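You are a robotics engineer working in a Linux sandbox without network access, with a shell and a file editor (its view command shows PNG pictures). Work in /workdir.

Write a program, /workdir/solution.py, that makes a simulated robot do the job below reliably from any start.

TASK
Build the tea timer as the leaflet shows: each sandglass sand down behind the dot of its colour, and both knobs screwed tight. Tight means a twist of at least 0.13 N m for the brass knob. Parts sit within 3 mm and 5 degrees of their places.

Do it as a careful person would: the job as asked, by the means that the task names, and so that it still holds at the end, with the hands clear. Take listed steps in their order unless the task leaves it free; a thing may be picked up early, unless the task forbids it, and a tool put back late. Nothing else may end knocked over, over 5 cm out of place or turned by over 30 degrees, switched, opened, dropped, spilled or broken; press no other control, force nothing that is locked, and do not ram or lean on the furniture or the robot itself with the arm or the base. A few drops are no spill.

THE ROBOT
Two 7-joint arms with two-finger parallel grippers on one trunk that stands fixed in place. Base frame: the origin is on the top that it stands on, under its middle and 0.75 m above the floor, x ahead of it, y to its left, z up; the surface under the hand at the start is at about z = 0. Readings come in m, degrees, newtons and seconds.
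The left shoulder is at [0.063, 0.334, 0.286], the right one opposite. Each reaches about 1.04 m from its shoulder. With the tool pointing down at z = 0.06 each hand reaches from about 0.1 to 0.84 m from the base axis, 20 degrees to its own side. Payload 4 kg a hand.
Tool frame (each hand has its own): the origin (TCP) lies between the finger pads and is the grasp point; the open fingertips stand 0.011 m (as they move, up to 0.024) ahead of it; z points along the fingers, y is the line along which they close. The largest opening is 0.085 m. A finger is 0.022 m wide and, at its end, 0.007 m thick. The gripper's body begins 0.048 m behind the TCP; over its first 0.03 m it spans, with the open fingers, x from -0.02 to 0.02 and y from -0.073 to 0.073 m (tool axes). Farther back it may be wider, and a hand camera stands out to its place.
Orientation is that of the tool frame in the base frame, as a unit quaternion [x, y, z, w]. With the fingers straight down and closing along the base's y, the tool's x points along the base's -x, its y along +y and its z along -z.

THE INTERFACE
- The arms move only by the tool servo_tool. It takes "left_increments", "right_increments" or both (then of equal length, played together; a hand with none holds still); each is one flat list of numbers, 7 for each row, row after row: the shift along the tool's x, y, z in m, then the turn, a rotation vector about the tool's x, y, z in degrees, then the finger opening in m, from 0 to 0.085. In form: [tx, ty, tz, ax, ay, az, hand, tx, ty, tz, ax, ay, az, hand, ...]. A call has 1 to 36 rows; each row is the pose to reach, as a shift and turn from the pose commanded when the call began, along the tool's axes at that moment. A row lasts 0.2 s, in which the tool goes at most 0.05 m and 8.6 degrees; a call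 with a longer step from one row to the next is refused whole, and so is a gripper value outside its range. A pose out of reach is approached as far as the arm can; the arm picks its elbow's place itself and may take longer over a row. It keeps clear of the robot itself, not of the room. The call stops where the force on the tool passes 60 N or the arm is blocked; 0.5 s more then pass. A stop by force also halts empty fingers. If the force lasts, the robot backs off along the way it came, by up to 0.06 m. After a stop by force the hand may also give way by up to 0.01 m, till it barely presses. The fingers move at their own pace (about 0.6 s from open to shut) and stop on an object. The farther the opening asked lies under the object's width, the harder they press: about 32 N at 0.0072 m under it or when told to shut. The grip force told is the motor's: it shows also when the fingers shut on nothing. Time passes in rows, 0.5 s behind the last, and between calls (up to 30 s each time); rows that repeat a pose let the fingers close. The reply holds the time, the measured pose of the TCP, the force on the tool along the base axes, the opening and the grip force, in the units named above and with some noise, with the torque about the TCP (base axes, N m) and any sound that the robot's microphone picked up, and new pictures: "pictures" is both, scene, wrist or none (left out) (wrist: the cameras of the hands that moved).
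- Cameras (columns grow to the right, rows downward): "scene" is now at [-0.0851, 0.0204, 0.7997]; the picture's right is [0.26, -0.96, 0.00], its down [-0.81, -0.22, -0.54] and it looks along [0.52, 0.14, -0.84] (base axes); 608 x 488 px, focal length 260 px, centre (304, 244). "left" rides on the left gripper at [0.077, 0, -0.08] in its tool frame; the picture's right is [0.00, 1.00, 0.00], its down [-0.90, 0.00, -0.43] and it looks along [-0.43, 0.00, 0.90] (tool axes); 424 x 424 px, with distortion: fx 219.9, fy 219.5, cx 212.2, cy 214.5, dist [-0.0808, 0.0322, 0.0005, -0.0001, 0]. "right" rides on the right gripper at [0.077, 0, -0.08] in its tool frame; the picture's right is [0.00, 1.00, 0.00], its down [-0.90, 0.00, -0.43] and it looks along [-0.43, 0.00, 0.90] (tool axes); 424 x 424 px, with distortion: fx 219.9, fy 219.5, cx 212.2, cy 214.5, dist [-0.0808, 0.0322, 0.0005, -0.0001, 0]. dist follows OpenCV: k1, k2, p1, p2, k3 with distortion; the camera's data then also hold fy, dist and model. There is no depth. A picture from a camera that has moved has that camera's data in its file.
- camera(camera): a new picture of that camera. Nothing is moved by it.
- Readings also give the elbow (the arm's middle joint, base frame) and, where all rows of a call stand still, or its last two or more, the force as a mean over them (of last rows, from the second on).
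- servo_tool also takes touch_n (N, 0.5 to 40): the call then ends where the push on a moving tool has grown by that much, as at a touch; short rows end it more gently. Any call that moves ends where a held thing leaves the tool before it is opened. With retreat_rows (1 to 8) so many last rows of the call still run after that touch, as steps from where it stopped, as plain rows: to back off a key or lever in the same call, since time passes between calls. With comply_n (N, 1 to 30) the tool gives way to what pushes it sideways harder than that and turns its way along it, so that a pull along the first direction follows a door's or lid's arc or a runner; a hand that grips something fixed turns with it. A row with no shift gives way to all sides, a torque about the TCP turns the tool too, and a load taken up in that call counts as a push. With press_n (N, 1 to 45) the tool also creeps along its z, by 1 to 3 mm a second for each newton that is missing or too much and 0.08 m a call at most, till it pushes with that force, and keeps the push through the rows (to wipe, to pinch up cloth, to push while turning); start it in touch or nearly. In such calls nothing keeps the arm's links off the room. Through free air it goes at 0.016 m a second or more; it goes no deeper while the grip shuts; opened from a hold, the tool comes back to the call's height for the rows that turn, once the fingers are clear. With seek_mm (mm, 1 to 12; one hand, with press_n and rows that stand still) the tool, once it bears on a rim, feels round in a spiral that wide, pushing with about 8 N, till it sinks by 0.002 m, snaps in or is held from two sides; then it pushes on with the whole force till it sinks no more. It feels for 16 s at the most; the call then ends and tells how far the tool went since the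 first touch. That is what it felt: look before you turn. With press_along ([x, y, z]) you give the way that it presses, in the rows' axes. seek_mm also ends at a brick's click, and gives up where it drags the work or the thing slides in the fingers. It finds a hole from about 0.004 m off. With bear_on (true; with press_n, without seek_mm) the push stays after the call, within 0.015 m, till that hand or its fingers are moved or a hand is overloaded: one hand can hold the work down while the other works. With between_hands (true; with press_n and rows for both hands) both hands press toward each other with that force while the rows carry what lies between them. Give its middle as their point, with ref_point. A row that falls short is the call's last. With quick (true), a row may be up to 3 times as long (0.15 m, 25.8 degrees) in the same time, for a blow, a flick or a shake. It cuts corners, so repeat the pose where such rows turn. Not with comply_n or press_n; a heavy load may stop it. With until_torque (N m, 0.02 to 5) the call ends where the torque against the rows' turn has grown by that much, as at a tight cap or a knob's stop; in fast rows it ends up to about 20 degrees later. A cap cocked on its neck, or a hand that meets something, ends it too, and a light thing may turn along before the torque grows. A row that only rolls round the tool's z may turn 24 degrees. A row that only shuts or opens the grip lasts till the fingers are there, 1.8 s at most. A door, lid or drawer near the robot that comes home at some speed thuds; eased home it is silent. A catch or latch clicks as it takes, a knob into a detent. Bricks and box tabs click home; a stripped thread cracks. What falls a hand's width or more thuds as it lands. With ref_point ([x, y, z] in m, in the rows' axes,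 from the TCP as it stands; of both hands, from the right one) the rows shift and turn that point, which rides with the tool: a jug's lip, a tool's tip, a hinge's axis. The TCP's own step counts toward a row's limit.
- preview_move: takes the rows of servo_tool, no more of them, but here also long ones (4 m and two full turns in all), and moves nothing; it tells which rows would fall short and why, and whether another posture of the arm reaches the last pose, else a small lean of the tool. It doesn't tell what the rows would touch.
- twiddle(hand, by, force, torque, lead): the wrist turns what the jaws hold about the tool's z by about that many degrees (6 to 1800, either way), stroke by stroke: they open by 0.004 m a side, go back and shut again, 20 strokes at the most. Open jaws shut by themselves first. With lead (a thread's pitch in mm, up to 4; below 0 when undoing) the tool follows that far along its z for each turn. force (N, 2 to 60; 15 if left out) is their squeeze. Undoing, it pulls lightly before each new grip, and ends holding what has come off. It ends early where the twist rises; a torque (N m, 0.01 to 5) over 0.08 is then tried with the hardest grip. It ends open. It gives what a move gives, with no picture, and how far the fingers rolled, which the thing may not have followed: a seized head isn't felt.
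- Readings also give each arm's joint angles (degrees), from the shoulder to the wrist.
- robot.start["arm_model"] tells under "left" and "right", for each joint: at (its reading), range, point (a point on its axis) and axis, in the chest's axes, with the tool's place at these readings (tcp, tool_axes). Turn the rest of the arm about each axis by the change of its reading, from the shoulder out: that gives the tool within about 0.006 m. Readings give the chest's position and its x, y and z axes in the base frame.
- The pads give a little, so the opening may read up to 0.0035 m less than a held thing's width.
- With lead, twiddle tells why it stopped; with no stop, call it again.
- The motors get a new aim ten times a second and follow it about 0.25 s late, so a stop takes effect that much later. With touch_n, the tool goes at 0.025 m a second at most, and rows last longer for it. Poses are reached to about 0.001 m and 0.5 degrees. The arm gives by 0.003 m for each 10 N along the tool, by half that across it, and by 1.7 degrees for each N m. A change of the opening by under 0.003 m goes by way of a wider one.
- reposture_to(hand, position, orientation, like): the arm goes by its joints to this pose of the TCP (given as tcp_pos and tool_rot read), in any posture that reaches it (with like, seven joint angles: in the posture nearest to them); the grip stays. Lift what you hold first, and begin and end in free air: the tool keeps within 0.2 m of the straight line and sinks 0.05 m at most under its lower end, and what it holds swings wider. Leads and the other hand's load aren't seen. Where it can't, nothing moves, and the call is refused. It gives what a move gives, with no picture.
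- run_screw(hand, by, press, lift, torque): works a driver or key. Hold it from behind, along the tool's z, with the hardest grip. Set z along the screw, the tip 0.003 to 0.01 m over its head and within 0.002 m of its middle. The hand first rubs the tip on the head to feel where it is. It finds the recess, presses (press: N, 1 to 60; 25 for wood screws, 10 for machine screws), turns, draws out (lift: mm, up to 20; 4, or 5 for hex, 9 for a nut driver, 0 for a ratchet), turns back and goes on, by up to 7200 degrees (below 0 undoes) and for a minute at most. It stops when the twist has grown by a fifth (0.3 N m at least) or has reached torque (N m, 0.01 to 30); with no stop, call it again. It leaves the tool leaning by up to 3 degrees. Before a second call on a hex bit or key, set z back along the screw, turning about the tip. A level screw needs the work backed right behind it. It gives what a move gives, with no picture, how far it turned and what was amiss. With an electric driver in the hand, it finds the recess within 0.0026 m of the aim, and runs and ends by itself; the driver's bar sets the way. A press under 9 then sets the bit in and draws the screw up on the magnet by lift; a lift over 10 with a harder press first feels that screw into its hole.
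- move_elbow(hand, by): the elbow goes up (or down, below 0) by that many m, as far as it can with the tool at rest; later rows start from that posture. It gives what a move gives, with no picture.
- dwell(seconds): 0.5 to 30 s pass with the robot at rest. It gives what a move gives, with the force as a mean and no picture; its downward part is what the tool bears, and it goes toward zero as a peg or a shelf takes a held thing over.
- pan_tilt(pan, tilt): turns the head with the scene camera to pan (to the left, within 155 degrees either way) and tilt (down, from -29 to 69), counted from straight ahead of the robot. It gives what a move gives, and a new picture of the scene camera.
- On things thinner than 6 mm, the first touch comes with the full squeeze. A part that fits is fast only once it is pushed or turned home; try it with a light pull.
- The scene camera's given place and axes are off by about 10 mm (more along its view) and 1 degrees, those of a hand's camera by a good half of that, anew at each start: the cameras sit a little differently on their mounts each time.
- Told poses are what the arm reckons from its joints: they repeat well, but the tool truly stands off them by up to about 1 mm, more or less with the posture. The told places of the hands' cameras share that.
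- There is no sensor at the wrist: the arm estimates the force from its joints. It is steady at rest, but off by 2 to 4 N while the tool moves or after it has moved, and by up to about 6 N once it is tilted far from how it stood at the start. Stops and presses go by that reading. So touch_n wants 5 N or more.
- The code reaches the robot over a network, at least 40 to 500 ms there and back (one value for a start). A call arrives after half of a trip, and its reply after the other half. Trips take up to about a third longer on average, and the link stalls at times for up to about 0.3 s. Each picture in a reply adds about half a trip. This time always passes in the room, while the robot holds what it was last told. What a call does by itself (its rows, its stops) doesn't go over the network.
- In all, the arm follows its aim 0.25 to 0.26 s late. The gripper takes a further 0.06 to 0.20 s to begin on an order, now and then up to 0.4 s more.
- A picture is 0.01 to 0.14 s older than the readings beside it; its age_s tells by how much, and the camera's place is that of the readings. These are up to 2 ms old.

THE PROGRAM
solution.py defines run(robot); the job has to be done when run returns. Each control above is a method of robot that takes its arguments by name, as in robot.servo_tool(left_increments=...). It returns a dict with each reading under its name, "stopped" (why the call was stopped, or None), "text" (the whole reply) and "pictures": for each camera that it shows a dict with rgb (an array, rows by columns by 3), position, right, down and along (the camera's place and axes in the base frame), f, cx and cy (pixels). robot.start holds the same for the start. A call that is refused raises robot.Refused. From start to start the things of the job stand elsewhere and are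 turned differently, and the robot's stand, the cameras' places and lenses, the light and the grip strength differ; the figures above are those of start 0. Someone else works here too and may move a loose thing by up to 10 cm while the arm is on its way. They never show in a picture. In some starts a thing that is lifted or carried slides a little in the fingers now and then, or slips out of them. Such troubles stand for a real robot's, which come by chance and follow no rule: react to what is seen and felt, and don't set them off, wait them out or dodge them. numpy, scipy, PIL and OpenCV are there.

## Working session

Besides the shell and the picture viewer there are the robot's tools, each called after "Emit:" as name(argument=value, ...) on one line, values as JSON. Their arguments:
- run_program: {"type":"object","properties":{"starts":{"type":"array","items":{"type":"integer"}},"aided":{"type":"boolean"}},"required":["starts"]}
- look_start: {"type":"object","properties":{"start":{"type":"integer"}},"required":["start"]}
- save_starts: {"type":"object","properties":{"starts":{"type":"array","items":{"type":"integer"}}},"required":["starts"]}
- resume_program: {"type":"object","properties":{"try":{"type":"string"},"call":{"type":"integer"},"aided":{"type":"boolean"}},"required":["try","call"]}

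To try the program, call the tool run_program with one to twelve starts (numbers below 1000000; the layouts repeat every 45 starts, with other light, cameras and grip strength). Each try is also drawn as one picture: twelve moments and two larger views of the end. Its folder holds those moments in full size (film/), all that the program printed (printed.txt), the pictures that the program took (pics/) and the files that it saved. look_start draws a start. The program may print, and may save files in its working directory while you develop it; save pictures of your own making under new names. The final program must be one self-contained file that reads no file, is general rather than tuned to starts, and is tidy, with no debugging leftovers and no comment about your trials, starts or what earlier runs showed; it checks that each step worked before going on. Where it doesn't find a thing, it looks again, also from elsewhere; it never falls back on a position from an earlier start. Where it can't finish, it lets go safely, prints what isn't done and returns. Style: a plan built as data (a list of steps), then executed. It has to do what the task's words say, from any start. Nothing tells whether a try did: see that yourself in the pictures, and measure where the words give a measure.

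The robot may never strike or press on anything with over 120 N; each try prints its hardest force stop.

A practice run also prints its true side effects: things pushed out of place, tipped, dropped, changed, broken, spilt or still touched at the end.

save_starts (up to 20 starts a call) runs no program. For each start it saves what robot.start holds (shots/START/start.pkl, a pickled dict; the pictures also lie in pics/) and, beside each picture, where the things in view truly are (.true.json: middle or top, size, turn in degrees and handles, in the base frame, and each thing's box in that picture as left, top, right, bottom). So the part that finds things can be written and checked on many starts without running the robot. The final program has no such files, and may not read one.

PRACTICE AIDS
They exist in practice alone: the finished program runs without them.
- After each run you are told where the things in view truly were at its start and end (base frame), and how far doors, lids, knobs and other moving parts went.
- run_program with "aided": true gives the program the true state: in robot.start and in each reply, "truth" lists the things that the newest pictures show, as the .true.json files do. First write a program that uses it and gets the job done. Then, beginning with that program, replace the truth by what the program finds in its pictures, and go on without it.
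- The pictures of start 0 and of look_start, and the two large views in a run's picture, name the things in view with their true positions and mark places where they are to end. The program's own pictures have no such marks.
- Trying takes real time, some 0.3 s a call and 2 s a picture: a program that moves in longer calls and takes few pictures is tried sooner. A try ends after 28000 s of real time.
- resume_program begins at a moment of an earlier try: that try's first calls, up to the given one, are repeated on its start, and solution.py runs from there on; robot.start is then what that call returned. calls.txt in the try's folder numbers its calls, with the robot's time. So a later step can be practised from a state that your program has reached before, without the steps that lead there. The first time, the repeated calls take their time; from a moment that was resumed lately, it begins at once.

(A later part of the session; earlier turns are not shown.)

```bash
cd /workdir && cat src/70_job.py
```

```text
# ---------------------------------------------------------------- the job

HOVER = 0.06          # the hand comes and goes along its own axis, from this far back
LIFT = 0.07
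OVERHEAD = 0.155      # parts are carried in with their lower end this high
PEEK = 0.06           # the plate comes in this far beside the row, which it would hide from the hand's camera
SQUEEZE = 0.009       # the opening asked for lies this much under a part's width
TIGHT = 0.2           # N m
PITCH = 0.001
DETOUR = 6.0          # the cost of a pass from hand to hand
MEETING_POINTS = ((0.3, 0, 0.27), (0.38, 0, 0.34))

# A part in the fingers: the hand, its kind and its pose in the tool frame.
Held = namedtuple("Held", "hand kind pose")
# A way to pick a part up, the opening of the fingers as they come, and whether that grasp suits the seat.
Pick = namedtuple("Pick", "cost hand way opening direct")
NO_PICK = Pick(np.inf, None, OUT_OF_REACH, None, False)


def cheapest(*options):
    return min(options, key=lambda option: option.cost)


def spun(kind, poses):
    """The poses turned about the part's axis in every way that lets the fingers close level."""
    poses = np.array(poses)
    level = poses if kind is PLATE else along(poses[:, :3, 3], poses[:, :3, 2])
    every = (level[:, None] @ turn(Z, kind.spins)).reshape(-1, 4, 4)
    return every[(np.abs(every[:, 2, 2]) > 0.98) | (np.abs(every[:, 2, 1]) < 0.1)]


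def between_pads(pose):
    """The pose in the tool frame that a part takes as the pads shut on it."""
    return shift(pose[:3, 3] * (1, 0, 1)) @ turn(Y, np.degrees(np.arctan2(pose[0, 2], pose[2, 2])))


def covering(kind, pose):
    """Balls round a held part, in the tool frame."""
    points = points_mm(range(-75, 76, 15), (-9, 9), [0]) if kind is PLATE else kind.solid.half * np.linspace(-0.8, 0.8, 7)[:, None]
    return np.c_[carry(pose, points), np.full(len(points), 0.015)]


class Job:
    def __init__(self, robot, plan):
        self.bench = Bench(robot, [step.seat.kind for step in plan if step.action is Job.build])
        self.rig = self.bench.rig
        self.held = None
        self.origin = None       # where the held part was picked up
        self.last_place = None   # where a part was last left or lost
        self.correction = None   # of the watching camera's place, for as long as it stays there

    def survey(self, _):
        self.bench.survey()
        self.last_place = self.bench.foot[:3, 3]

    # ---- picking

    def way_down(self, hand, kind, in_hand, goals, approach):
        """The best way to set a part down at one of the goals, from a place that lies `approach` off it, and to leave it."""
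        tools = spun(kind, goals) @ np.linalg.inv(in_hand)
        return self.rig.easiest(hand, tools, [shift(approach) @ tools, backed(tools, HOVER)],
                                hand_balls(kind.width + 0.007), self.rig.obstacles(hand, alone=True))

    def way_to_seat(self, hand, in_hand, seat):
        goal = self.bench.seat_pose(seat)
        approach = (OVERHEAD - lowest(seat.kind, goal)) * Z + PEEK * (seat.kind is PLATE) * self.bench.foot[:3, 0]
        return self.way_down(hand, seat.kind, in_hand, [goal], approach)

    def way_up(self, hand, part, grasp):
        """The best way to pick a part up with this grasp, from above."""
        tools, best = spun(part.kind, [part.pose]) @ grasp.pose, NO_PICK
        tools, solids = tools[angle(tools[:, :3, 2], -Z) < 40], self.rig.obstacles(hand, alone=True)
        for extra, opening in ((0, part.kind.width + 0.018), (1.5, part.kind.width + 0.008)):
            if len(tools) and extra < best.cost - 1:
                way = self.rig.easiest(hand, tools, [backed(tools, HOVER), raised(tools, LIFT)], hand_balls(opening), solids)
                best = cheapest(best, Pick(way.cost + extra + grasp.cost, hand, way, opening, False))
        return best

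    def choose(self, part, seat):
        """The best pick: one that takes the part straight to its seat, or else any that gets it off the table."""
        best = NO_PICK
        with self.bench.without(part):
            for grasp, hand in itertools.product(part.kind.grasps, HANDS):
                pick = self.way_up(hand, part, grasp) if grasp.cost + 1 < best.cost else NO_PICK
                if pick.cost < best.cost:
                    down = self.way_to_seat(hand, np.linalg.inv(grasp.pose), seat)
                    best = cheapest(best, pick._replace(cost=pick.cost + down.cost, direct=True))
            for grasp, hand in itertools.product(part.kind.holds, HANDS):
                if grasp.cost + DETOUR < best.cost:
                    pick = self.way_up(hand, part, grasp)
                    best = cheapest(best, pick._replace(cost=pick.cost + DETOUR))
        if not best.hand:
            raise NoWay(f"no hand can take the {part.kind.name} as it lies")
        return best

    def close_on(self, hand, kind, tool, leeway):
        """Moves the open fingers in by touch and shuts them. They may stop short by the leeway."""
        rig, opening = self.rig, self.rig.opening[hand]
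        rig.slide(hand, backed(tool, 0.04))
        if rig.slide(hand, tool, 0.003, touch_n=7):
            rig.slide(hand, backed(rig.pose(hand), 0.002))
        if length(rig.pose(hand)[:3, 3] - tool[:3, 3]) > leeway or abs(rig.grip(hand, kind.width - SQUEEZE) - kind.width) > 0.005:
            rig.grip(hand, opening)
            rig.slide(hand, backed(rig.pose(hand), HOVER), 0.008)
            raise Trouble(f"the fingers did not get round the {kind.name}")

    def pick(self, part, views, pick):
        rig, bench, hand, kind = self.rig, self.bench, pick.hand, part.kind
        rig.park(other(hand))
        rig.grip(hand, pick.opening)
        rig.travel(hand, pick.way.ends[0])
        self.last_place = part.pose[:3, 3]
        with bench.without(part):
            view, solids = bench.snap(hand), bench.solids()
        if fit(kind.pieces, part.pose, [view], (2, 2, 1, 0.3, 0.3, 1), solids, spans=(3, 2)).support < 0.2:
            raise Trouble(f"the {kind.name} is no longer where it was seen")
        again = fit(kind.pieces, part.pose, views + [view], (2, 2, 2, 0.01, 0.01, 0.01), solids, spans=(3, 2, 2))
        self.close_on(hand, kind, shift(again.pose[:3, 3] - part.pose[:3, 3]) @ pick.way.pose, 0.009)
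        bench.forget(part)
        bench.unused.remove(kind)
        self.hold(hand, kind, between_pads(np.linalg.inv(rig.pose(hand)) @ again.pose))
        self.origin = again.pose
        rig.slide(hand, raised(rig.pose(hand), 0.02), 0.004)
        rig.slide(hand, raised(rig.pose(hand), LIFT - 0.02))
        self.check_grip()

    def hold(self, hand, kind, pose):
        self.held = Held(hand, kind, pose)
        self.rig.load[hand] = covering(kind, pose)

    def held_pose(self):
        return self.rig.pose(self.held.hand) @ self.held.pose

    def height(self):
        return self.held_pose()[2, 3]

    def empty_hand(self):
        self.last_place = self.held_pose()[:3, 3]
        self.bench.unused.append(self.held.kind)
        self.rig.load[self.held.hand], self.held = NOTHING, None

    def let_go(self):
        """Opens the fingers just clear of the part and draws the hand back."""
        hand, kind, _ = self.held
        self.empty_hand()
        self.rig.grip(hand, kind.width + 0.007)
        self.rig.slide(hand, backed(self.rig.pose(hand), HOVER), 0.008)

    def check_grip(self):
        hand, kind, _ = self.held
        if self.rig.state[hand + "_opening"] < kind.width - 0.006:
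            self.empty_hand()
            raise Trouble(f"the {kind.name} slipped out of the fingers")

    def measure(self, views):
        """Finds anew how the part sits between the pads, where it may have slid or swung."""
        hand, kind, pose = self.held
        tool, timer = self.rig.pose(hand), self.bench.timer()

        def fitted(start, slid, swung):
            askew = 0.2 if kind is PLATE else 0.7 * swung
            found = fit(kind.pieces, start, views, (slid, 1, 1.5 * slid, askew, swung, askew), timer, tool).pose
            return Fit(found, np.mean([borne_out(kind.pieces, found, view, timer) for view in views]))

        found = fitted(tool @ pose, 1.8, 1 if kind is KNOB else 2)
        if found.support < FOUND:
            starts = [raised(tool, -sunk) @ turn(Y, swung) @ pose for sunk in (0, 0.007) for swung in range(-35, 36, 7)]
            wide = max((fitted(start, 3, 5) for start in starts), key=lambda found: found.support)
            found = wide if wide.support > max(found.support + 0.12, 0.4) else found
        if found.support > 0.2:
            self.hold(hand, kind, np.linalg.inv(tool) @ found.pose)

    def meeting(self, seat):
        """The ways of the giving and of the taking hand to a place in the air where the part can pass between them."""
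        rig, (giver, kind, pose) = self.rig, self.held
        taker, room = other(giver), rig.stand + rig.scenery()
        grasp = min(kind.grasps, key=lambda grasp: grasp.cost + self.way_to_seat(taker, np.linalg.inv(grasp.pose), seat).cost)
        places = np.array([shift(point) @ leaning for point in MEETING_POINTS for leaning in leanings((20, 45, 65, 90), 30)])
        parts = places[:, None] @ turn(Z, kind.spins)
        gives, takes = parts @ np.linalg.inv(pose), parts @ grasp.pose
        rough = sum(rig.arms[hand].postures(tools[:, ::2], room)[1].min((1, 2)) for hand, tools in ((giver, gives), (taker, takes)))
        best = (OUT_OF_REACH, OUT_OF_REACH)
        for i in np.argsort(rough)[:20]:
            give = rig.easiest(giver, gives[i], [backed(gives[i], HOVER)], rig.balls(giver), room)
            if give.cost < best[0].cost + best[1].cost:
                arm = [solid for joints in (give.joints, *give.ends) for solid in rig.arms[giver].solids(joints, kind.width)]
                take = rig.easiest(taker, takes[i], [backed(takes[i], HOVER)], hand_balls(kind.width + 0.012), room + arm)
                best = min(best, (give, take), key=lambda pair: pair[0].cost + pair[1].cost)
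        if not np.isfinite(best[1].cost):
            raise NoWay(f"the hands cannot pass the {kind.name} between them")
        return best

    def hand_over(self, seat):
        """Passes the part to the other hand, which takes it the way its seat needs."""
        rig, (giver, kind, pose) = self.rig, self.held
        taker, (give, take) = other(giver), self.meeting(seat)
        rig.park(taker)
        rig.travel(giver, give.joints)
        rig.grip(taker, kind.width + 0.012)
        rig.travel(taker, take.ends[0])
        self.check_grip()
        self.measure([self.bench.snap(taker)])
        self.close_on(taker, kind, self.held_pose() @ np.linalg.inv(give.pose @ pose) @ take.pose, 0.004)
        in_hand = np.linalg.inv(rig.pose(taker)) @ self.held_pose()
        self.let_go()
        self.bench.unused.remove(kind)
        self.hold(taker, kind, between_pads(in_hand))
        self.check_grip()

    def put_aside(self):
        """Sets a part that is still in the fingers down beside the foot, upright or lying, or else where it came from."""
        if not self.held:
            return
        rig, bench, (hand, kind, pose) = self.rig, self.bench, self.held
        rests = [np.eye(4)] + ([] if kind is PLATE else leanings([90], 45))
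        spots = [bench.foot @ shift((x, y, 0)) for x in (-0.085, 0.085) for y in (0, 0.05, -0.05)]
        goals = np.array([spot @ raised(rest, -lowest(kind, rest)) @ turn(Z, 90) for spot in spots for rest in rests])
        free = distance(carry(goals, kind.inside), rig.stand + bench.solids()[1:]).min(-1) > 0.025
        ways = (self.way_down(hand, kind, pose, raised(places, 0.006), LIFT * Z)
                for places in (goals[free], self.origin[None]) if len(places))
        way = next((way for way in ways if np.isfinite(way.cost)), None)
        if not way:
            raise NoWay(f"there is no place to put the {kind.name} down")
        rig.park(other(hand))
        rig.travel(hand, way.ends[0])
        self.check_grip()
        rig.slide(hand, raised(way.pose, 0.015))
        rig.slide(hand, raised(way.pose, -0.012), 0.0015, touch_n=6)
        self.check_grip()
        bench.loose.append(Sighting(kind, self.held_pose(), 0.0))
        self.let_go()

    def fetch(self, seat):
        """Gets a part into a hand that can bring it to its seat."""
        part, views = self.bench.locate(seat.kind, self.last_place)
        pick = self.choose(part, seat)
        self.pick(part, views, pick)
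        if not pick.direct:
            self.hand_over(seat)

    # ---- placing

    def bring(self, seat):
        """Carries the held part over its seat, and has the other hand's camera watch from the side."""
        rig, bench, (hand, kind, pose) = self.rig, self.bench, self.held
        rig.park(other(hand))
        way = self.way_to_seat(hand, pose, seat)
        if not np.isfinite(way.cost):
            raise NoWay(f"the {kind.name} cannot be brought to its seat as it is held")
        rig.travel(hand, way.ends[0])
        self.check_grip()
        target = bench.seat_pose(seat._replace(height=lowest(kind, shift(Z * seat.entry)) + 0.01))[:3, 3]
        reserved = [solid for joints in (way.joints, way.ends[1]) for solid in rig.arms[hand].solids(joints, kind.width)]
        self.correction = None
        if not rig.face(other(hand), target, 0.21, (45, 58, 70), lambda rays: 3 - 3 * np.abs(rays @ way.pose[:3, 1]), reserved):
            raise NoWay(f"the {other(hand)} camera gets no view of the seat")

    def gauge(self, seat):
        """Measures the held part against the timer, as the holding arm reckons both. Gives the watching camera's view."""
        bench, (hand, kind, _) = self.bench, self.held
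        watch, own = bench.snap(other(hand)), bench.snap(hand)
        correction, watch.sway = (np.eye(4), ADRIFT) if self.correction is None else (self.correction, ANCHORED)
        watch.told, screens = correction @ watch.told, [placed(kind, self.held_pose())]
        if not bench.track_foot([watch, own], screens):
            raise FootMoved("the foot is no longer where it was seen")
        self.correction = bench.anchor(watch, bench.seat_pose(seat)[:3, 3], screens) @ correction
        own.sway = 0.8 * MM
        self.measure([watch, own])
        return watch

    def aim(self, seat, height):
        """The tool's pose that holds the part straight over its seat, its middle at this height."""
        goal = self.bench.seat_pose(seat._replace(height=height))
        spin_now = np.degrees(rotation_vector(np.linalg.inv(goal) @ self.held_pose()))[2]
        if self.held.kind is PLATE:
            spin_now = 180 * np.round(spin_now / 180)
        return goal @ turn(Z, spin_now) @ np.linalg.inv(self.held.pose)

    def align(self, seat):
        """Brings the part over its entry, till a fresh look has next to nothing to correct."""
        for _ in range(4):
            self.rig.slide(self.held.hand, self.aim(seat, seat.entry + 0.007), 0.008)
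            self.check_grip()
            before = self.aim(seat, seat.entry)
            view = self.gauge(seat)
            if length(self.aim(seat, seat.entry)[:3, 3] - before[:3, 3]) < 0.0015:
                break
        return view

    def lower(self, seat):
        """Lowers the part till it touches, slowly where it enters and where it comes to sit."""
        for height, stride in ((seat.entry - 0.004, 0.001), (seat.height + 0.004, 0.003), (seat.height - 0.006, 0.001)):
            if height < self.height() and self.rig.slide(self.held.hand, self.aim(seat, height), stride, touch_n=6):
                break
        self.check_grip()

    def press(self, **options):
        """Presses the part down gently, and tells whether that made it sink."""
        hand, before = self.held.hand, self.height()
        self.rig.hold_still(hand, 6, press_n=8, press_along=(-self.rig.pose(hand)[2, :3]).tolist(), **options)
        self.rig.call("dwell", seconds=0.5)
        self.check_grip()
        return self.height() < before - 0.002

    def sink(self, seat, seek):
        """Works the part down for as long as it sinks. Where it sticks, it may feel round within `seek` mm."""
        for _ in range(5):
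            self.lower(seat)
            if self.height() < seat.height + 0.002 or not (self.press() or seek and self.press(seek_mm=seek)):
                return

    def lift_off(self):
        hand, kind, _ = self.held
        self.rig.slide(hand, raised(self.rig.pose(hand), OVERHEAD - lowest(kind, self.held_pose())), 0.005)

    def insert(self, seat):
        hand, kind, _ = self.held
        self.bring(seat)
        self.gauge(seat)
        self.rig.slide(hand, self.aim(seat, self.height()), 0.005)
        for seek in (0, 2, 3, 4):
            if self.height() > seat.entry - 0.004:
                view = self.align(seat)
                if kind.sign(kind, self.held_pose(), view, []) < -0.5:
                    self.hold(hand, kind, self.held.pose @ turn(X, 180))
                    break
            self.sink(seat, seek)
            self.gauge(seat)
            if self.height() < seat.height + 0.0022:
                return
        self.lift_off()
        raise Trouble(f"the {kind.name} does not go in as it is held")

    def seated(self, seat, views):
        """Whether the views show the part of a seat in its place, and where they show it."""
        bench = self.bench
        bench.track_foot(views, [placed(seat.kind, bench.seat_pose(seat))])
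        goal = bench.seat_pose(seat)
        solids = [solid for solid in bench.timer() if length(solid.pose[:3, 3] - goal[:3, 3]) > 0.012]
        lean = 0.5 if seat.kind in (KNOB, PLATE) else 3
        pose, support = fit(seat.kind.pieces, goal, views, (2, 2, 2, lean, lean, 1), solids)
        off = pose[:3, 3] - goal[:3, 3]
        return support > 0.35 and length(off[:2]) < 0.003 and abs(off[2]) < 0.003 and angle(pose[:3, 2], Z) < 5, pose

    def verify(self, seat):
        """Looks whether the part sits, and once more from other sides before it says no."""
        bench = self.bench
        good, pose = self.seated(seat, [bench.snap(hand) for hand in HANDS])
        if not good:
            bench.loose.append(Sighting(seat.kind, pose, 0.0))
            views = bench.inspect(bench.seat_pose(seat)[:3, 3], 0.2)
            with bench.without(bench.loose[-1]):
                if not self.seated(seat, views)[0]:
                    raise Trouble(f"the {seat.kind.name} does not sit in its place")
            bench.loose.pop()
        bench.unused.remove(seat.kind)
        bench.built[seat[:2]] = seat

    def build(self, seat):
        self.put_aside()
        self.fetch(seat)
        try:
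            self.insert(seat)
        except FootMoved:
            self.lift_off()
            self.bench.find_foot(other(self.held.hand))
            self.insert(seat)
        self.let_go()
        self.verify(seat)

    # ---- screwing

    def tighten(self, seat):
        rig, bench = self.rig, self.bench
        grasp, opening = raised(cheapest(*KNOB.grasps).pose, 0.0015), KNOB.width + 0.012
        tools = spun(KNOB, [bench.seat_pose(seat)]) @ grasp
        ways = {hand: rig.easiest(hand, tools, [backed(tools, HOVER), tools @ turn(Z, 170)], hand_balls(opening),
                                  rig.obstacles(hand, alone=True)) for hand in HANDS}
        hand = min(HANDS, key=lambda name: ways[name].cost)
        if not np.isfinite(ways[hand].cost):
            raise NoWay("no hand can turn the knob")
        on_foot = np.linalg.inv(bench.foot) @ ways[hand].pose
        rig.park(other(hand))
        rig.grip(hand, opening)
        for _ in range(4):
            rig.travel(hand, ways[hand].ends[0])
            if not bench.track_foot([bench.snap(hand)]):
                bench.find_foot(hand)
                raise FootMoved("the foot is no longer where it was seen")
            tool = bench.foot @ on_foot
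            rig.slide(hand, backed(tool, 0.03))
            rig.slide(hand, tool, 0.003, touch_n=7)
            stopped = rig.call("twiddle", hand=hand, by=1260, force=15, torque=TIGHT, lead=PITCH / MM)
            rig.opening[hand] = rig.state[hand + "_opening"]
            rig.slide(hand, backed(rig.pose(hand), HOVER))
            if stopped:
                break
        if "torque asked for" not in str(stopped):
            raise Trouble(f"the knob does not come tight: {stopped}")
        if not self.seated(seat, bench.inspect(bench.seat_pose(seat)[:3, 3], 0.2))[0]:
            raise Trouble("the knob is not down on the plate")
        bench.built[seat[:2]] = seat

    # ---- leaving off

    def recover(self):
        """After trouble: notes where a part has slipped out, if one has, and draws the arms back."""
        with contextlib.suppress(Trouble):
            self.rig.call("dwell", seconds=1)
            if self.held:
                self.check_grip()
        for hand in HANDS:
            with contextlib.suppress(Trouble):
                if not len(self.rig.load[hand]):
                    self.rig.park(hand)

    def finish(self, _):
        self.put_aside()
        for hand in HANDS:
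            self.rig.park(hand)
```

```bash
cd /workdir && cat src/80_plan.py src/40_parts.py; cat dev/x_log.py dev/restore.py dev/tx.py dev/t22.py
```

```text
# ---------------------------------------------------------------- the plan

# Steps of one stage may come in any order; a stage begins only when the one before it is done.
Step = namedtuple("Step", "stage what action seat")
RODS = ("left rod", "right rod")
TRIES = 5

PLAN = [
    Step(1, "find the foot and the parts", Job.survey, None),
    *[Step(2, f"stand the {colour} sandglass behind its dot", Job.build, Seat(GLASSES[colour], colour, 0.072, 0.0665))
      for colour in GLASS_COLOURS],
    *[Step(3, f"slip a pillar over the {rod}", Job.build, Seat(PILLAR, rod, 0.1735, 0.0665)) for rod in RODS],
    Step(4, "lay the top plate on", Job.build, Seat(PLATE, "middle", 0.1365, 0.1145)),
    *[Step(5, f"set a knob on the {rod}", Job.build, Seat(KNOB, rod, 0.1405, 0.135)) for rod in RODS],
    *[Step(6, f"screw the knob on the {rod} tight", Job.tighten, Seat(KNOB, rod, 0.135, 0.129)) for rod in RODS],
    Step(7, "take the hands away", Job.finish, None),
]


def run(robot):
    job = Job(robot, PLAN)
    queue = [(step, 1) for step in PLAN]
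    while queue:
        step, attempt = queue.pop(0)
        try:
            step.action(job, step.seat)
        except Trouble as trouble:
            print(f"Try {attempt} to {step.what}: {trouble}.")
            job.recover()
            queue.insert(sum(later.stage == step.stage for later, _ in queue), (step, attempt + 1))
            if attempt == TRIES or isinstance(trouble, Missing):
                break
    if queue:
        with contextlib.suppress(Trouble):
            job.finish(None)
        print("Not done: " + "; ".join(step.what for step, _ in queue) + ".")
    else:
        print("The tea timer is built.")
# ---------------------------------------------------------------- the parts

GLASS_COLOURS = ("green", "yellow", "red")
FOOT_TOP, ROD_TOP = 0.024, 0.131
SOCKET_Y, ROD_Y = (0.04, 0.0, -0.04), (0.072, -0.072)
DOTS = np.array([(-0.027, y, FOOT_TOP) for y in SOCKET_Y])


def foot_pieces(colours):
    dots = [lathe(colour, [(8.25, z)], x, y) for colour, (x, y, z) in zip(colours, DOTS / MM)]
    rods = [lathe("yellow", profile, 0, y / MM) for y in ROD_Y
            for profile in ([(2.8, FOOT_TOP / MM), (2.8, 120)], [(2.6, 120), (2.6, ROD_TOP / MM)])]
    return dots + rods


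def both_ends(colour, *profiles):
    return [lathe(colour, [(r, side * z) for r, z in profile]) for profile in profiles for side in (1, -1)]


def points_mm(xs, ys, zs):
    return np.array(list(itertools.product(xs, ys, zs))) * MM


def leanings(tilts, step=10):
    """Turns that lean a thing's axis by each of the tilts, toward every side."""
    return [turn(Z, bearing) @ turn(Y, tilt) for tilt in tilts for bearing in range(0, 360, step)]


def sand_sign(kind, pose, view, solids):
    """Whether the lower bulb shows more of the glass's colour than the upper one."""
    caps = [silhouette(view, piece, pose) for piece in kind.pieces[:2]]
    tints = []
    for end in (-1, 1):
        points = carry(pose, points_mm((0, 4, -4), (0, 4, -4), end * np.array([14, 18, 22, 26])))
        pixels = view.project(points)
        clear = view.sees(points, solids) & (beyond(pixels, caps[0]) > 2) & (beyond(pixels, caps[1]) > 2)
        if clear.sum() < 4:
            return 0.0
        tints.append(np.median(sample(view.tints[kind.colour], pixels[clear])))
    return np.clip((tints[0] - tints[1]) / 0.25, -1, 1)


def hole_sign(kind, pose, view, solids):
    """Whether the knob's collar, where it faces the camera, shows its dark hole."""
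    points = carry(pose, np.vstack([points_mm((-1, 1), (-1, 1), [-9.4]), lathe(None, [(5.5, -9.4)]).points]))
    if angle(-pose[:3, 2], view.pose[:3, 3] - points[0]) > 60 or not view.sees(points, solids).all():
        return 0.0
    light = sample(view.tints["light"], view.project(points))
    return 2 * ramp(np.median(light[4:]) - light[:4].min(), 0.15, 0.5) - 1


def no_sign(kind, pose, view, solids):
    return 0.0


# A way to hold a part: how little it is liked, and the tool's pose in the part's frame.
Grasp = namedtuple("Grasp", "cost pose")


def grasps(width, *table, offset=0):
    """Each row: cost, lean off the axis, where the tool's line meets the axis, how far the tips go past it (mm)."""
    return [Grasp(cost, shift((offset * MM, 0, height * MM)) @ turn(Y, 180 + lean) @ shift(Z * (past * MM - fingertip(width))))
            for cost, tilt, height, past in table for lean in {tilt, -tilt}]


@dataclass(eq=False)
class Kind:
    """The build of a sort of part. Its own frame has the origin in its middle and z up as it is to sit."""
    name: str
    colour: str
    pieces: list
    solid: Solid
    inside: np.ndarray    # points that show its colour; a search hangs the first on a coloured spot
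    beside: np.ndarray    # points around it that do not
    rests: list           # the ways it may be turned when it is found
    sign: callable        # how much a view speaks for a pose being the right way up, from -1 to 1
    width: float
    grasps: list          # those that will do for building it in
    holds: list           # those that only get it off the table
    spins: range = range(0, 360, 15)    # turns about its axis that leave it the same


def sandglass(colour):
    tube = lathe(None, [(11, -30.5), (11, 30.5)])
    return Kind(colour + " sandglass", colour,
                both_ends(colour, [(11.9, 30.4), (11.9, 42.3)], [(6, 42.3), (5.5, 48)]) + [tube],
                drum(np.eye(4), 0.012, -0.048, 0.048),
                inside=points_mm((0, 6, -6), (0, 6, -6), (37, -37)),
                beside=np.vstack([points_mm((-16, 16), (-16, 16), (-37, 0, 37)), points_mm([0], [0], (-60, 0, 60))]),
                rests=[np.eye(4)] + leanings((68, 79, 90, 101, 112)), sign=sand_sign, width=0.024,
                grasps=grasps(0.024, (0, 0, 36, 12), (0.7, 20, 35, 9), (2, 35, 32, 4)),
                holds=grasps(0.024, (0, 90, -36, 9), (0.7, 72, -36, 6), (0.7, 108, -36, 6), (1.5, 55, -36, 3.5),
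                             (1.5, 125, -36, 3.5), (2.5, 90, -8, 9), (3, 70, -8, 6), (3, 110, -8, 6),
                             (1, 180, -36, 12), (1.7, 160, -35, 9)))


GLASSES = {colour: sandglass(colour) for colour in GLASS_COLOURS}
PILLAR = Kind("pillar", "walnut",
              both_ends("walnut", [(7.5, 30.5), (9.6, 34.3), (9.6, 42.4)])
              + [lathe("walnut", [(6.5, -30), (8.8, -17), (9.3, 0), (8.8, 17), (6.5, 30)])],
              drum(np.eye(4), 0.01, -0.0425, 0.0425),
              inside=points_mm([0], [0], (0, 12, -12, 24, -24, 36, -36)),
              beside=np.vstack([points_mm((-14, 14), (-14, 14), (-30, 0, 30)), points_mm((-4, 4), (-4, 4), (-54, 54))]),
              rests=[np.eye(4)] + leanings((70, 80, 90)), sign=no_sign, width=0.0195,
              grasps=grasps(0.0195, (0, 0, 36, 20), (0.7, 20, 32, 14), (2, 35, 32, 6)),
              holds=grasps(0.0195, (0, 90, -34, 7), (0.7, 72, -34, 4), (0.7, 108, -34, 4), (2, 90, -5, 7)))
PLATE = Kind("top plate", "walnut", [Piece(points_mm((-87, 87), (-20, 20), (-5.5, 5.5)), "walnut")],
             box((-0.087, -0.02, -0.0055), (0.087, 0.02, 0.0055)),
             inside=points_mm((0, 20, -20, 56, -56, 80, -80), (0, 13, -13), [0]),
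             beside=np.vstack([points_mm((-70, 0, 70), (-29, 29), [0]), points_mm((-96, 96), (-12, 0, 12), [0])]),
             rests=[turn(Z, bearing) for bearing in range(0, 180, 4)],
             sign=no_sign, width=0.04, spins=range(0, 360, 180),
             grasps=grasps(0.04, (0, 0, 0, 8), (1, 15, 0, 6), (2, 30, 0, 4), (1.5, 0, 0, 3.5)),
             holds=[grasp for offset in (35, -35, 60, -60)
                    for grasp in grasps(0.04, (0, 0, 0, 7), (0.5, 15, 0, 6), (1, 30, 0, 4), offset=offset)])
KNOB = Kind("brass knob", "yellow",
            [lathe("yellow", [(12.7, -2.8), (13.3, -2), (13.3, 8.7), (12.6, 9.6)]), lathe("yellow", [(7, -9.4), (7, -2.5)])],
            drum(np.eye(4), 0.0135, -0.0095, 0.0095),
            inside=points_mm((0, 7, -7), (0, 7, -7), (3.4, 0, 7)),
            beside=np.vstack([points_mm((-17, 17), (-17, 17), [3]), points_mm((-6, 6), (-6, 6), (-19, 19))]),
            rests=[np.eye(4), turn(X, 180)] + leanings([90], 30), sign=hole_sign, width=0.0267,
            grasps=grasps(0.0267, (0, 0, 3.4, 7), (1, 20, 3.4, 6), (2, 35, 3.4, 4), (2.5, 55, 3.4, 4)),
            holds=grasps(0.0267, (0, 90, 3.4, 8), (0.3, 108, 3.4, 6), (0.8, 125, 3.4, 4), (1, 72, 3.4, 6),
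                         (1, 160, 3.4, 3), (1.5, 180, 3.4, 4)))
KINDS = [PLATE, *GLASSES.values(), PILLAR, KNOB]


def lowest(kind, poses):
    return carry(poses, np.vstack([piece.points for piece in kind.pieces]))[..., 2].min(-1)


def placed(kind, pose):
    return kind.solid._replace(pose=pose)


import pickle,time,traceback,functools
np.set_printoptions(precision=1,suppress=True,linewidth=250)
_run=run
_TN={'pillar':'turned pillar','top plate':'walnut top plate'}
class _Abort(BaseException): pass
class _Rec:
    def __init__(s,r,save=True):
        s.r=r; s.Refused=r.Refused; s.start=r.start; s.n=0; s.truth={}; s.t=0; s.pics=0; s.raises=0; s.seen={}; s.handled=set(); s.lastheld=0
        s.f=open('tape.pkl','wb') if save else None; s.g=open('snaps.pkl','wb') if save else None; s.log=open('log.txt','w'); s.dump(('start',{},dict(r.start)))
    def dump(s,x):
        if s.f: pickle.dump(x,s.f); s.f.flush()
    def say(s,*a): print(f'[{s.n} t{s.t:.0f}]',*a,file=s.log,flush=True)
    def __getattr__(s,name):
        def call(**a):
            s.n+=1
            if s.t>_LIMIT[0] or s.raises>_LIMIT[1]: raise _Abort()
            try: rep=getattr(s.r,name)(**a)
            except s.Refused as e: s.dump((name,a,str(e))); s.say('REFUSED',name,e); raise
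            s.dump((name,a,dict(rep))); s.t=rep.get('time_s',s.t)
            if name=='camera':
                s.pics+=1; new={}
                for t in rep.get('truth') or []: new.setdefault(t['name'],[]).append(t)
                held=s.job.held and _TN.get(s.job.held.kind.name,s.job.held.kind.name)
                for k,v in new.items():
                    for t in v:
                        old=s.seen.setdefault(k,[]); d=min([length(np.array(t['centre'])-u) for u in old],default=0); old.append(np.array(t['centre']))
                        if d>0.008 and k!=held and k not in s.handled and (k not in('turned pillar','brass knob','stoneware cup') or s.pics>25): s.say('MOVED',k,round(d*1000),t['centre'],t.get('tilt'))
                s.handled={held} if held else s.handled if s.job.bench.foot is not None and s.n-s.lastheld<8 else set()
                if held: s.lastheld=s.n
                for k,v in new.items(): s.truth[k]=(v+[t for t in s.truth.get(k,[]) if all(length(np.array(t['centre'])-u['centre'])>0.02 for u in v)])[:2 if k in('turned pillar','brass knob') else 1]
            if rep.get('stopped') and 'changed by as much' not in rep['stopped']: s.say('STOP',name,rep['stopped'][:150])
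            for l in rep.get('text','').split('\n'):
                if any(k in l.lower() for k in('sound','thud','heard','click','crack','sank','felt','short')) and 'changed by as much' not in l: s.say('TXT',l[:170])
            return rep
        return call
    def err(s,kind,pose):
        ts=s.truth.get(_TN.get(kind.name,kind.name))
        if not ts: return ''
        t=min(ts,key=lambda t:length(pose[:3,3]-t['centre']))
        return f"err{(pose[:3,3]-t['centre'])*1000} tilt {angle(pose[:3,2],Z):.0f}/{t['tilt']}"
    def snapshot(s,name,a):
        if not s.g: return
        j=s.job; b=j.bench; r=j.rig; seat=lambda x:(x.kind.name,*x[1:])
        d=dict(n=s.n,name=name,seat=seat(a[0]) if a and isinstance(a[0],Seat) else None,mounts=b.mounts,room=[tuple(x) for x in b.room],unseen=[tuple(x) for x in b.unseen],foot=b.foot,colours=b.colours,unused=[k.name for k in b.unused],
               loose=[seat(x) for x in b.loose],built=[seat(x) for x in b.built.values()],held=j.held and (j.held.hand,j.held.kind.name,j.held.pose),last=j.last_place,origin=j.origin,correction=j.correction,opening=r.opening)
        pickle.dump(d,s.g); s.g.flush()
_LIMIT=[2300,7]
def _hook(cls,name,after,snap=False):
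    raw=getattr(cls,name)
    def f(self,*a,**k):
        if snap: R.snapshot(name,a)
        try: r=raw(self,*a,**k)
        except Trouble as e:
            if not getattr(e,'said',0): R.say('RAISE',name,e); e.said=1
            if name in('build','tighten','survey'): R.raises+=1
            raise
        after(self,r,*a,**k); return r
    setattr(cls,name,f)
def _install():
    global fit,borne_out
    rawfit=fit; rawb=borne_out; R.bs=[]
    def fit(*a,**k):
        r=rawfit(*a,**k); R.last=r; return r
    def borne_out(*a):
        r=rawb(*a); R.bs.append(r); return r
    def bs():
        r='/'.join(f'{b:.2f}' for b in R.bs[:2])+(f' wide {np.reshape(R.bs[2:],(-1,2)).mean(1).max():.2f}' if R.bs[2:] and len(R.bs)%2==0 else ''); R.bs.clear(); return r
    _hook(Job,'__init__',lambda s,*a:setattr(R,'job',s))
    _hook(Bench,'calibrate',lambda s,r,h:R.say('calib',h,s.mounts[h][:3]*1000,np.degrees(s.mounts[h][3:]),s.foot[:3,3]*1000,round(R.last.support,2)))
    _hook(Bench,'review',lambda s,r,v,*a:R.say('review',len(v),' | '.join(f'{x.kind.name} {x.merit:.2f} {R.err(x.kind,x.pose)}' for x in r)),True)
    _hook(Bench,'track_foot',lambda s,r,*a:setattr(R,'foot',f"foot {s.foot[:2,3]*1000} {np.degrees(rotation_vector(s.foot))[2]:.1f} s{R.last.support:.2f}") or r or R.say('  LOST',R.foot),True)
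    _hook(Job,'choose',lambda s,r,p,*a:p.merit and R.say('choose',p.kind.name,p.pose[:3,3]*1000,r.hand,round(r.cost,1),*(() if r.hand is None else ('lean',round(angle(r.way.pose[:3,2],-p.pose[:3,2])),'open',round(r.opening*1000)))))
    _hook(Job,'pick',lambda s,r,*a:R.say('picked',s.held.hand,'open',s.rig.state[s.held.hand+'_opening'],'grip',s.rig.state[s.held.hand+'_grip_force'],'in hand',s.held.pose[:3,3]*1000,np.degrees(s.held.pose[:3,2])),True)
    _hook(Job,'gauge',lambda s,r,seat:R.say('  gauge',R.foot,'part',bs(),s.held.pose[:3,3]*1000,np.degrees(s.held.pose[0,2]).round(1),'off',(s.held_pose()[:3,3]-s.bench.seat_pose(seat)[:3,3])*1000,R.err(seat.kind,s.held_pose())),True)
    st=lambda s:('F',np.array(s.rig.state[s.held.hand+'_ft_force']),'at',s.held_pose()[:3,3]*1000)
    _hook(Job,'lower',lambda s,r,seat:R.say('  lower',bool(s.rig.state['stopped']),round((s.height()-seat.height)*1000,1),*st(s)))
    _hook(Job,'press',lambda s,r,**k:R.say('  PRESS',k,*st(s)))
    _hook(Job,'seated',lambda s,r,seat,v:R.say('seated',r[0],round(R.last.support,2),(r[1][:3,3]-s.bench.seat_pose(seat)[:3,3])*1000,R.err(seat.kind,r[1]),R.foot),True)
    _hook(Job,'hand_over',lambda s,r,*a:R.say('handed over',s.held.hand,bs(),'open',s.rig.state[s.held.hand+'_opening'],s.held.pose[:3,3]*1000,np.degrees(s.held.pose[:3,2])),True)
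    _hook(Job,'let_go',lambda s,r,*a:R.say('  let go',s.last_place*1000))
    _hook(Rig,'face',lambda s,r,h,*a:r or R.say('no view',h))
    _hook(Rig,'call',lambda s,r,c,**a:c=='twiddle' and R.say('twiddle',s.state['fingers rolled'],r,s.pose(a['hand'])[:3,3]*1000,R.foot))
    raws=Rig.slide
    def slide(s,h,goal,*a,**k):
        r=raws(s,h,goal,*a,**k); e=(s.pose(h)[:3,3]-goal[:3,3])*1000
        if not r and length(e)>2: R.say('  slide off',e,s.joints(h))
        return r
    Rig.slide=slide
    for n in('insert','fetch','tighten','verify','bring','survey','build','put_aside','measure'): _hook(Job,n,lambda *a:None,True)
    _hook(Rig,'route',lambda *a:None)
    PLAN[:]=[s._replace(action=getattr(Job,s.action.__name__)) for s in PLAN]
def run(robot,save=True):
    global R
    R=_Rec(robot,save); _install(); t0=time.time(); c0=time.process_time()
    try: _run(R)
    except _Abort: print('WATCHDOG')
    except Exception: traceback.print_exc(file=R.log); R.log.flush(); print('CRASH',traceback.format_exc()[-300:])
    print(R.n,'calls',R.pics,'pics',round(R.t),'s sim',round(time.time()-t0),'s real',round(time.process_time()-c0),'s cpu')
"""restore(dir_or_start, name, n): a Job as it was at the first snapshot `name` with call number >= n, on the tape"""
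import pickle,os,glob,sys
import lib
from lib import *
from replay import tape,End
from recs import gam,lab,montage
np.set_printoptions(precision=1,suppress=True,linewidth=220)
BY={k.name:k for k in KINDS}
TN={'pillar':'turned pillar','top plate':'walnut top plate'}
def rdir(d): return d if os.path.isdir(str(d)) else sorted(glob.glob(f'/workdir/runs/*_start{d}'))[-1]
def snaps(d):
    out=[]
    with open(rdir(d)+'/snaps.pkl','rb') as f:
        while True:
            try: out.append(pickle.load(f))
            except EOFError: return out
_T={}
def full(d):
    d=rdir(d)
    if d not in _T: _T.clear(); _T[d]=list(tape(d))
    return _T[d]
class Play:
    class Refused(Exception): pass
    def __init__(s,T,n): s.T=T; s.n=n; s.start=T[0][2]
    def __getattr__(s,name):
        def call(**a):
            s.n+=1; x=s.T[s.n] if s.n<len(s.T) else None
            if x is None or x[0]!=name: raise End(f'tape differs at {s.n}: {name} vs {x and x[0]}')
            if isinstance(x[2],str): raise s.Refused(x[2])
            return x[2]
        return call
def seat_of(t): return Seat(BY[t[0]],*t[1:])
def apply(job,S):
    b=job.bench
    for h in HANDS: b.mounts[h][:]=S['mounts'][h]
    b.room=[Solid(*x) for x in S['room']]; b.unseen=[Solid(*x) for x in S['unseen']]; b.foot=S['foot']; b.colours=S['colours']
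    b.unused=[BY[k] for k in S['unused']]; b.loose=[Sighting(BY[x[0]],*x[1:]) for x in S['loose']]
    b.built={seat_of(x)[:2]:seat_of(x) for x in S['built']}
    job.last_place=S['last']; job.origin=S.get('origin'); job.correction=S.get('correction'); job.rig.opening=dict(S['opening'])
    if S['held']: job.hold(S['held'][0],BY[S['held'][1]],S['held'][2])
def job_at(d,S):
    T=full(d); job=Job(Play(T,S['n']),PLAN); apply(job,S)
    job.rig.state=next(x[2] for x in T[S['n']::-1] if not isinstance(x[2],str) and x[0]!='camera')
    return job
def restore(d,name,n=0):
    S=next(s for s in snaps(d) if s['name']==name and s['n']>=n)
    return job_at(d,S),(seat_of(S['seat']) if S['seat'] else None)
def truth_at(d,n,kind,near):
    ts=[t for x in full(d)[max(n-1,0):n+1] if not isinstance(x[2],str) for t in x[2].get('truth') or [] if t['name']==TN.get(kind.name,kind.name)]
    return min(ts,key=lambda t:length(near-t['centre'])) if ts else None
def overlay(v,pieces,pose,size=50,sc=4,solids=(),at=None,span=2):
    c=v.project((pose[:3,3] if at is None else at)[None])[0].round().astype(int); o=c-size
    M=np.array([[sc,0,-o[0]*sc+sc/2-.5],[0,sc,-o[1]*sc+sc/2-.5]]); im=gam(cv2.warpAffine(v.rgb,M,(int(2*size*sc),int(2*size*sc)),flags=cv2.INTER_CUBIC),0.55)
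    for pts,n,col in outline(v,pieces,pose,solids):
        px=v.project(carry(pose,pts)); e,w=find_edges(v,px,n,col,span)
        for p,q,k in zip(px,e,w):
            cv2.circle(im,tuple((M@np.r_[p,1]).round().astype(int)),1,(0,255,255) if k>0.3 and length(p-q)<1.2 else (255,0,255),-1)
    return im[::-1,::-1]
"""tx.py START from to : calls of a tape, in short"""
from restore import *
T=full(sys.argv[1])
for n in range(int(sys.argv[2]),int(sys.argv[3])+1):
    name,a,r=T[n]
    if name=='camera': print(n,'camera',a['camera']); continue
    h=a.get('hand') or ('left' if 'left_increments' in a else 'right')
    o={k:(np.round(v,2).tolist() if k not in('hand',) else v) for k,v in a.items() if 'incr' not in k and k not in('position','orientation','hand')}
    if name=='servo_tool': rows=np.array(a[h+'_increments']).reshape(-1,7); o['rows']=len(rows); o['last']=(rows[-1]*[1e3,1e3,1e3,1,1,1,1e3]).round(1).tolist()
    if isinstance(r,str): print(n,name,h,o,'REFUSED'); continue
    print(n,name[:6],h[0],o,f"t{r['time_s']:.0f}",np.array(r[h+'_tcp_pos'])*1000,'F',np.array(r[h+'_ft_force']),'q',np.round(r[h+'_joint angles']).astype(int),round(r[h+'_opening']*1000,1),(r['stopped'] or '')[:100])
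from lib import *
from replay import tape
import sys
np.set_printoptions(precision=2,suppress=True,linewidth=200)
class R:
    class Refused(Exception): pass
for d in sys.argv[1:]:
  it=tape(d); r=R(); r.start=next(it)[2]; rig=Rig(r,lambda:[]); rows=[]
  for n,x in enumerate(it,1):
    if x[0]=='reposture_to':
        h=x[1]['hand']; a=rig.arms[h]; q0=rig.joints(h); q1=np.array(x[1]['like']); line=np.linspace(q0,q1,30); b=hand_balls(rig.state[h+'_opening'])
        g=[a.gaps(line,b,s) for s in(rig.stand[:3]+rig.stand[4:],rig.stand[3:4],rig.arms[other(h)].solids(rig.joints(other(h)),0.085),[])]
        tr=a.frames(line)[2][:,:3,3]; L=np.linspace(tr[0],tr[-1],30)
        rows.append((n,isinstance(x[2],str),*[v.min() for v in g],length(tr-L).max(),min(tr[0,2],tr[-1,2])-tr[:,2].min(),np.abs(line[:,5]).min(),abs(q1[5]),np.abs(q1-q0).max(), 0 if isinstance(x[2],str) else np.abs(np.array(x[2][h+'_joint angles'])-q1).max()))
    if not isinstance(x[2],str) and 'left_tcp_pos' in x[2]: rig.state=x[2]
  A=np.array(rows,float); ok=A[A[:,1]==0]; print(d,len(ok),'stand head other own stray sink minj6 j6 span miss'); print(np.percentile(ok[:,2:],[0,1,5,50,95,100],axis=0)); print(A[A[:,1]==1][:14,[0,*range(2,11)]])
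```

```bash
cd /workdir && tail -32 runs/014_start307/log.txt | cut -c1-260; cd dev; python tx.py 307 285 320 | cut -c1-260
```

```text
[336 t773] RAISE call reposture_to was refused: it found no way there; nothing moved
[337 t773] REFUSED reposture_to it found no way there; nothing moved
[337 t773] RAISE call reposture_to was refused: it found no way there; nothing moved
[340 t780] REFUSED reposture_to it found no way there; nothing moved
[340 t780] RAISE call reposture_to was refused: it found no way there; nothing moved
[340 t780] RAISE put_aside the left arm has no free way
[342 t782] REFUSED reposture_to it found no way there; nothing moved
[342 t782] RAISE call reposture_to was refused: it found no way there; nothing moved
[343 t782] REFUSED reposture_to it found no way there; nothing moved
[343 t782] RAISE call reposture_to was refused: it found no way there; nothing moved
[344 t782] REFUSED reposture_to it found no way there; nothing moved
[344 t782] RAISE call reposture_to was refused: it found no way there; nothing moved
[345 t782] REFUSED reposture_to it found no way there; nothing moved
[345 t782] RAISE call reposture_to was refused: it found no way there; nothing moved
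[346 t782] REFUSED reposture_to it found no way there; nothing moved
[346 t782] RAISE call reposture_to was refused: it found no way there; nothing moved
[348 t788] REFUSED reposture_to it found no way there; nothing moved
[348 t788] RAISE call reposture_to was refused: it found no way there; nothing moved
[348 t788] RAISE put_aside the left arm has no free way
[350 t790] REFUSED reposture_to it found no way there; nothing moved
[350 t790] RAISE call reposture_to was refused: it found no way there; nothing moved
[352 t793] REFUSED reposture_to it found no way there; nothing moved
[352 t793] RAISE call reposture_to was refused: it found no way there; nothing moved
[353 t793] REFUSED reposture_to it found no way there; nothing moved
[353 t793] RAISE call reposture_to was refused: it found no way there; nothing moved
[354 t793] REFUSED reposture_to it found no way there; nothing moved
[354 t793] RAISE call reposture_to was refused: it found no way there; nothing moved
[356 t798] REFUSED reposture_to it found no way there; nothing moved
[356 t798] RAISE call reposture_to was refused: it found no way there; nothing moved
[357 t798] REFUSED reposture_to it found no way there; nothing moved
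[357 t798] RAISE call reposture_to was refused: it found no way there; nothing moved
[357 t798] RAISE put_aside the left arm has no free way
285 repost r {'like': [-36.1, 16.15, 0.1, 99.3, -7.45, 66.45, 70.05]} t692 [ 398.5 -530.8  247.7] F [ 1.9  1.1 -0.3] q [-36  16   1  99  -8  67  70] 31.2 
286 repost r {'like': [4.0, -22.0, 0.0, 80.0, 0.0, 65.0, 0.0]} t697 [ 427.6 -303.4  674.4] F [ 1.9 -0.4 -0.7] q [  4 -22   0  80   0  65   0] 31.2 
287 servo_ l {'rows': 4, 'last': [0.0, 0.0, 0.0, 0.0, 0.0, 0.0, 58.0]} t699 [427.8 302.2 673.8] F [ 0.5 -1.6 -1.5] q [  4 -22   0  80   0  65   0] 58.3 
288 repost l {'like': [22.47, 3.82, -13.76, 80.56, -49.01, 26.39, -5.96]} t703 [ 503.3 -118.2  676.8] F [-2.4 -1.7 -3.8] q [ 23   4 -13  80 -49  26  -6] 58.3 
289 repost l {'like': [48.05, 39.77, -33.21, 81.19, -116.71, -27.24, -14.68]} t707 [ 376.6 -347.9  272.7] F [-0.4 -0.2 -1.7] q [  48   40  -32   82 -116  -26  -15] 58.3 
290 repost l {'like': [56.58, 51.76, -39.69, 81.4, -139.27, -45.11, -17.59]} t709 [ 177.6 -285.5   95.1] F [ 0.1 -1.   0.6] q [  56   52  -41   82 -138  -46  -19] 58.3 
291 camera left
292 servo_ l {'rows': 1, 'last': [0.6, 0.5, 19.8, 0.1, 0.2, -0.1, 58.0]} t711 [ 178.3 -290.1   76. ] F [-0.7 -0.7 -0.5] q [  57   54  -40   81 -137  -44  -19] 58.3 
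293 servo_ l {'touch_n': 7, 'rows': 14, 'last': [0.1, -0.0, 40.1, -0.1, 0.1, 0.1, 58.0]} t715 [ 178.5 -300.4   37.6] F [-1.2 -0.6  1. ] q [  58   58  -38   80 -134  -41  -21] 58.3 
294 servo_ l {'rows': 4, 'last': [0.0, 0.0, 0.0, 0.0, 0.0, 0.0, 31.0]} t717 [ 179.  -300.5   37.9] F [-1.7 -1.6  1.7] q [  59   58  -38   79 -134  -42  -21] 40.0 
295 servo_ l {'rows': 5, 'last': [-5.1, 0.1, -19.3, -0.0, -0.0, 0.0, 31.0]} t719 [ 179.3 -300.1   57.5] F [-0.7 -1.  -1.7] q [  58   57  -39   79 -135  -44  -20] 40.0 
296 servo_ l {'rows': 3, 'last': [-12.8, 0.0, -48.3, 0.0, -0.0, -0.0, 31.0]} t720 [ 179.  -300.4  107.1] F [-0.8 -1.  -0.1] q [  57   53  -43   77 -138  -50  -17] 40.0 
297 repost l {'like': [56.7, 45.17, -30.63, 78.05, -109.92, -26.52, -6.73]} t723 [ 316.5 -400.9  235.3] F [ 0.2 -1.7 -4.4] q [  56   45  -32   78 -109  -27   -7] 40.0 
298 reposture_to left {'like': [56.7, 25.97, -2.69, 81.43, -44.63, 28.26, 17.93]} REFUSED
299 reposture_to left {'like': [36.6, 29.7, -22.15, 70.62, -65.97, 34.76, 4.24]} REFUSED
300 reposture_to left {'like': [50.89, 19.91, -22.18, 79.83, -27.66, 28.61, 13.42]} REFUSED
301 reposture_to left {'like': [22.08, 20.24, -25.96, 76.73, -57.57, 29.04, -0.17]} REFUSED
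302 reposture_to left {'like': [83.34, 40.32, 5.92, 52.77, -15.46, 35.17, 42.57]} REFUSED
303 repost l {'like': [52.74, 18.34, -44.4, 82.02, -115.24, -36.36, 18.66]} t729 [ 214.6 -331.7  524.8] F [-3.1 -1.3 -3.6] q [  51   19  -47   82 -115  -38   19] 40.0 
304 repost l {'like': [38.74, 3.13, -35.39, 84.48, -113.67, -59.16, 9.91]} t732 [435.8 -72.4 617. ] F [ 0.7 -0.2 -2.9] q [  39    3  -35   84 -113  -59   10] 40.0 
305 repost l {'like': [30.23, -3.03, -26.72, 83.38, -85.82, -28.74, 7.48]} t734 [472.9 -59.  815. ] F [-2.5 -0.7 -4.6] q [ 30  -3 -27  83 -86 -28   8] 40.0 
306 reposture_to left {'like': [14.42, -14.46, -10.62, 81.34, -34.1, 27.75, 2.97]} REFUSED
307 dwell r {'seconds': 1} t737 [ 427.4 -303.3  674. ] F [ 2.7  0.7 -0.4] q [  4 -22   0  80   0  65   0] 31.2 
308 reposture_to left {'like': [14.4, -14.4, -10.76, 81.32, -34.56, 27.6, 3.16]} REFUSED
309 repost l {'like': [31.43, -0.52, -27.26, 69.9, -104.26, -31.04, 30.19]} t740 [472.1 -60.4 874. ] F [-2.1  0.  -6. ] q [  31    0  -28   70 -104  -31   30] 40.0 
310 reposture_to left {'like': [14.97, -13.41, -10.9, 75.96, -41.7, 26.58, 12.08]} REFUSED
311 repost l {'like': [34.13, 4.26, -29.6, 53.32, -114.9, -38.51, 48.41]} t742 [472.3 -60.8 934.2] F [-1.2 -0.3 -3.8] q [  34    4  -30   54 -114  -38   48] 40.0 
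312 repost l {'like': [30.21, 0.85, -25.75, 56.79, -99.97, -25.05, 42.11]} t744 [ 457.5  -22.5 1005.5] F [-1.7  1.1 -5.8] q [ 30   1 -26  57 -99 -25  41] 40.0 
313 reposture_to left {'like': [14.55, -12.81, -10.36, 70.66, -40.22, 28.77, 16.94]} REFUSED
314 reposture_to left {'like': [14.36, -12.88, -10.32, 70.84, -39.72, 29.12, 16.56]} REFUSED
315 repost l {'like': [35.69, 8.82, -30.4, 34.78, -112.86, -34.01, 67.88]} t748 [ 457.6  -22.5 1065.1] F [-4.2 -0.7 -4.9] q [  34    9  -32   35 -112  -34   67] 40.0 
316 reposture_to left {'like': [16.68, -9.67, -12.16, 61.91, -45.15, 25.4, 27.15]} REFUSED
317 repost l {'like': [42.31, 14.56, -41.14, 21.78, -106.76, -43.66, 80.13]} t750 [ 447.4  -40.2 1074.5] F [-2.9  1.1 -4.7] q [  42   15  -43   22 -105  -44   80] 40.0 
318 repost l {'like': [36.08, 8.62, -34.46, 31.24, -89.41, -26.0, 67.11]} t752 [ 393.7   12.3 1155.5] F [-3.7  0.2 -7.1] q [ 36   9 -34  31 -90 -26  68] 40.0 
319 reposture_to left {'like': [17.41, -9.21, -14.4, 59.62, -37.37, 26.97, 28.05]} REFUSED
320 dwell r {'seconds': 1} t754 [ 427.4 -303.2  674. ] F [0.4 0.  0.3] q [  4 -22   0  80   0  65   0] 31.2 
```

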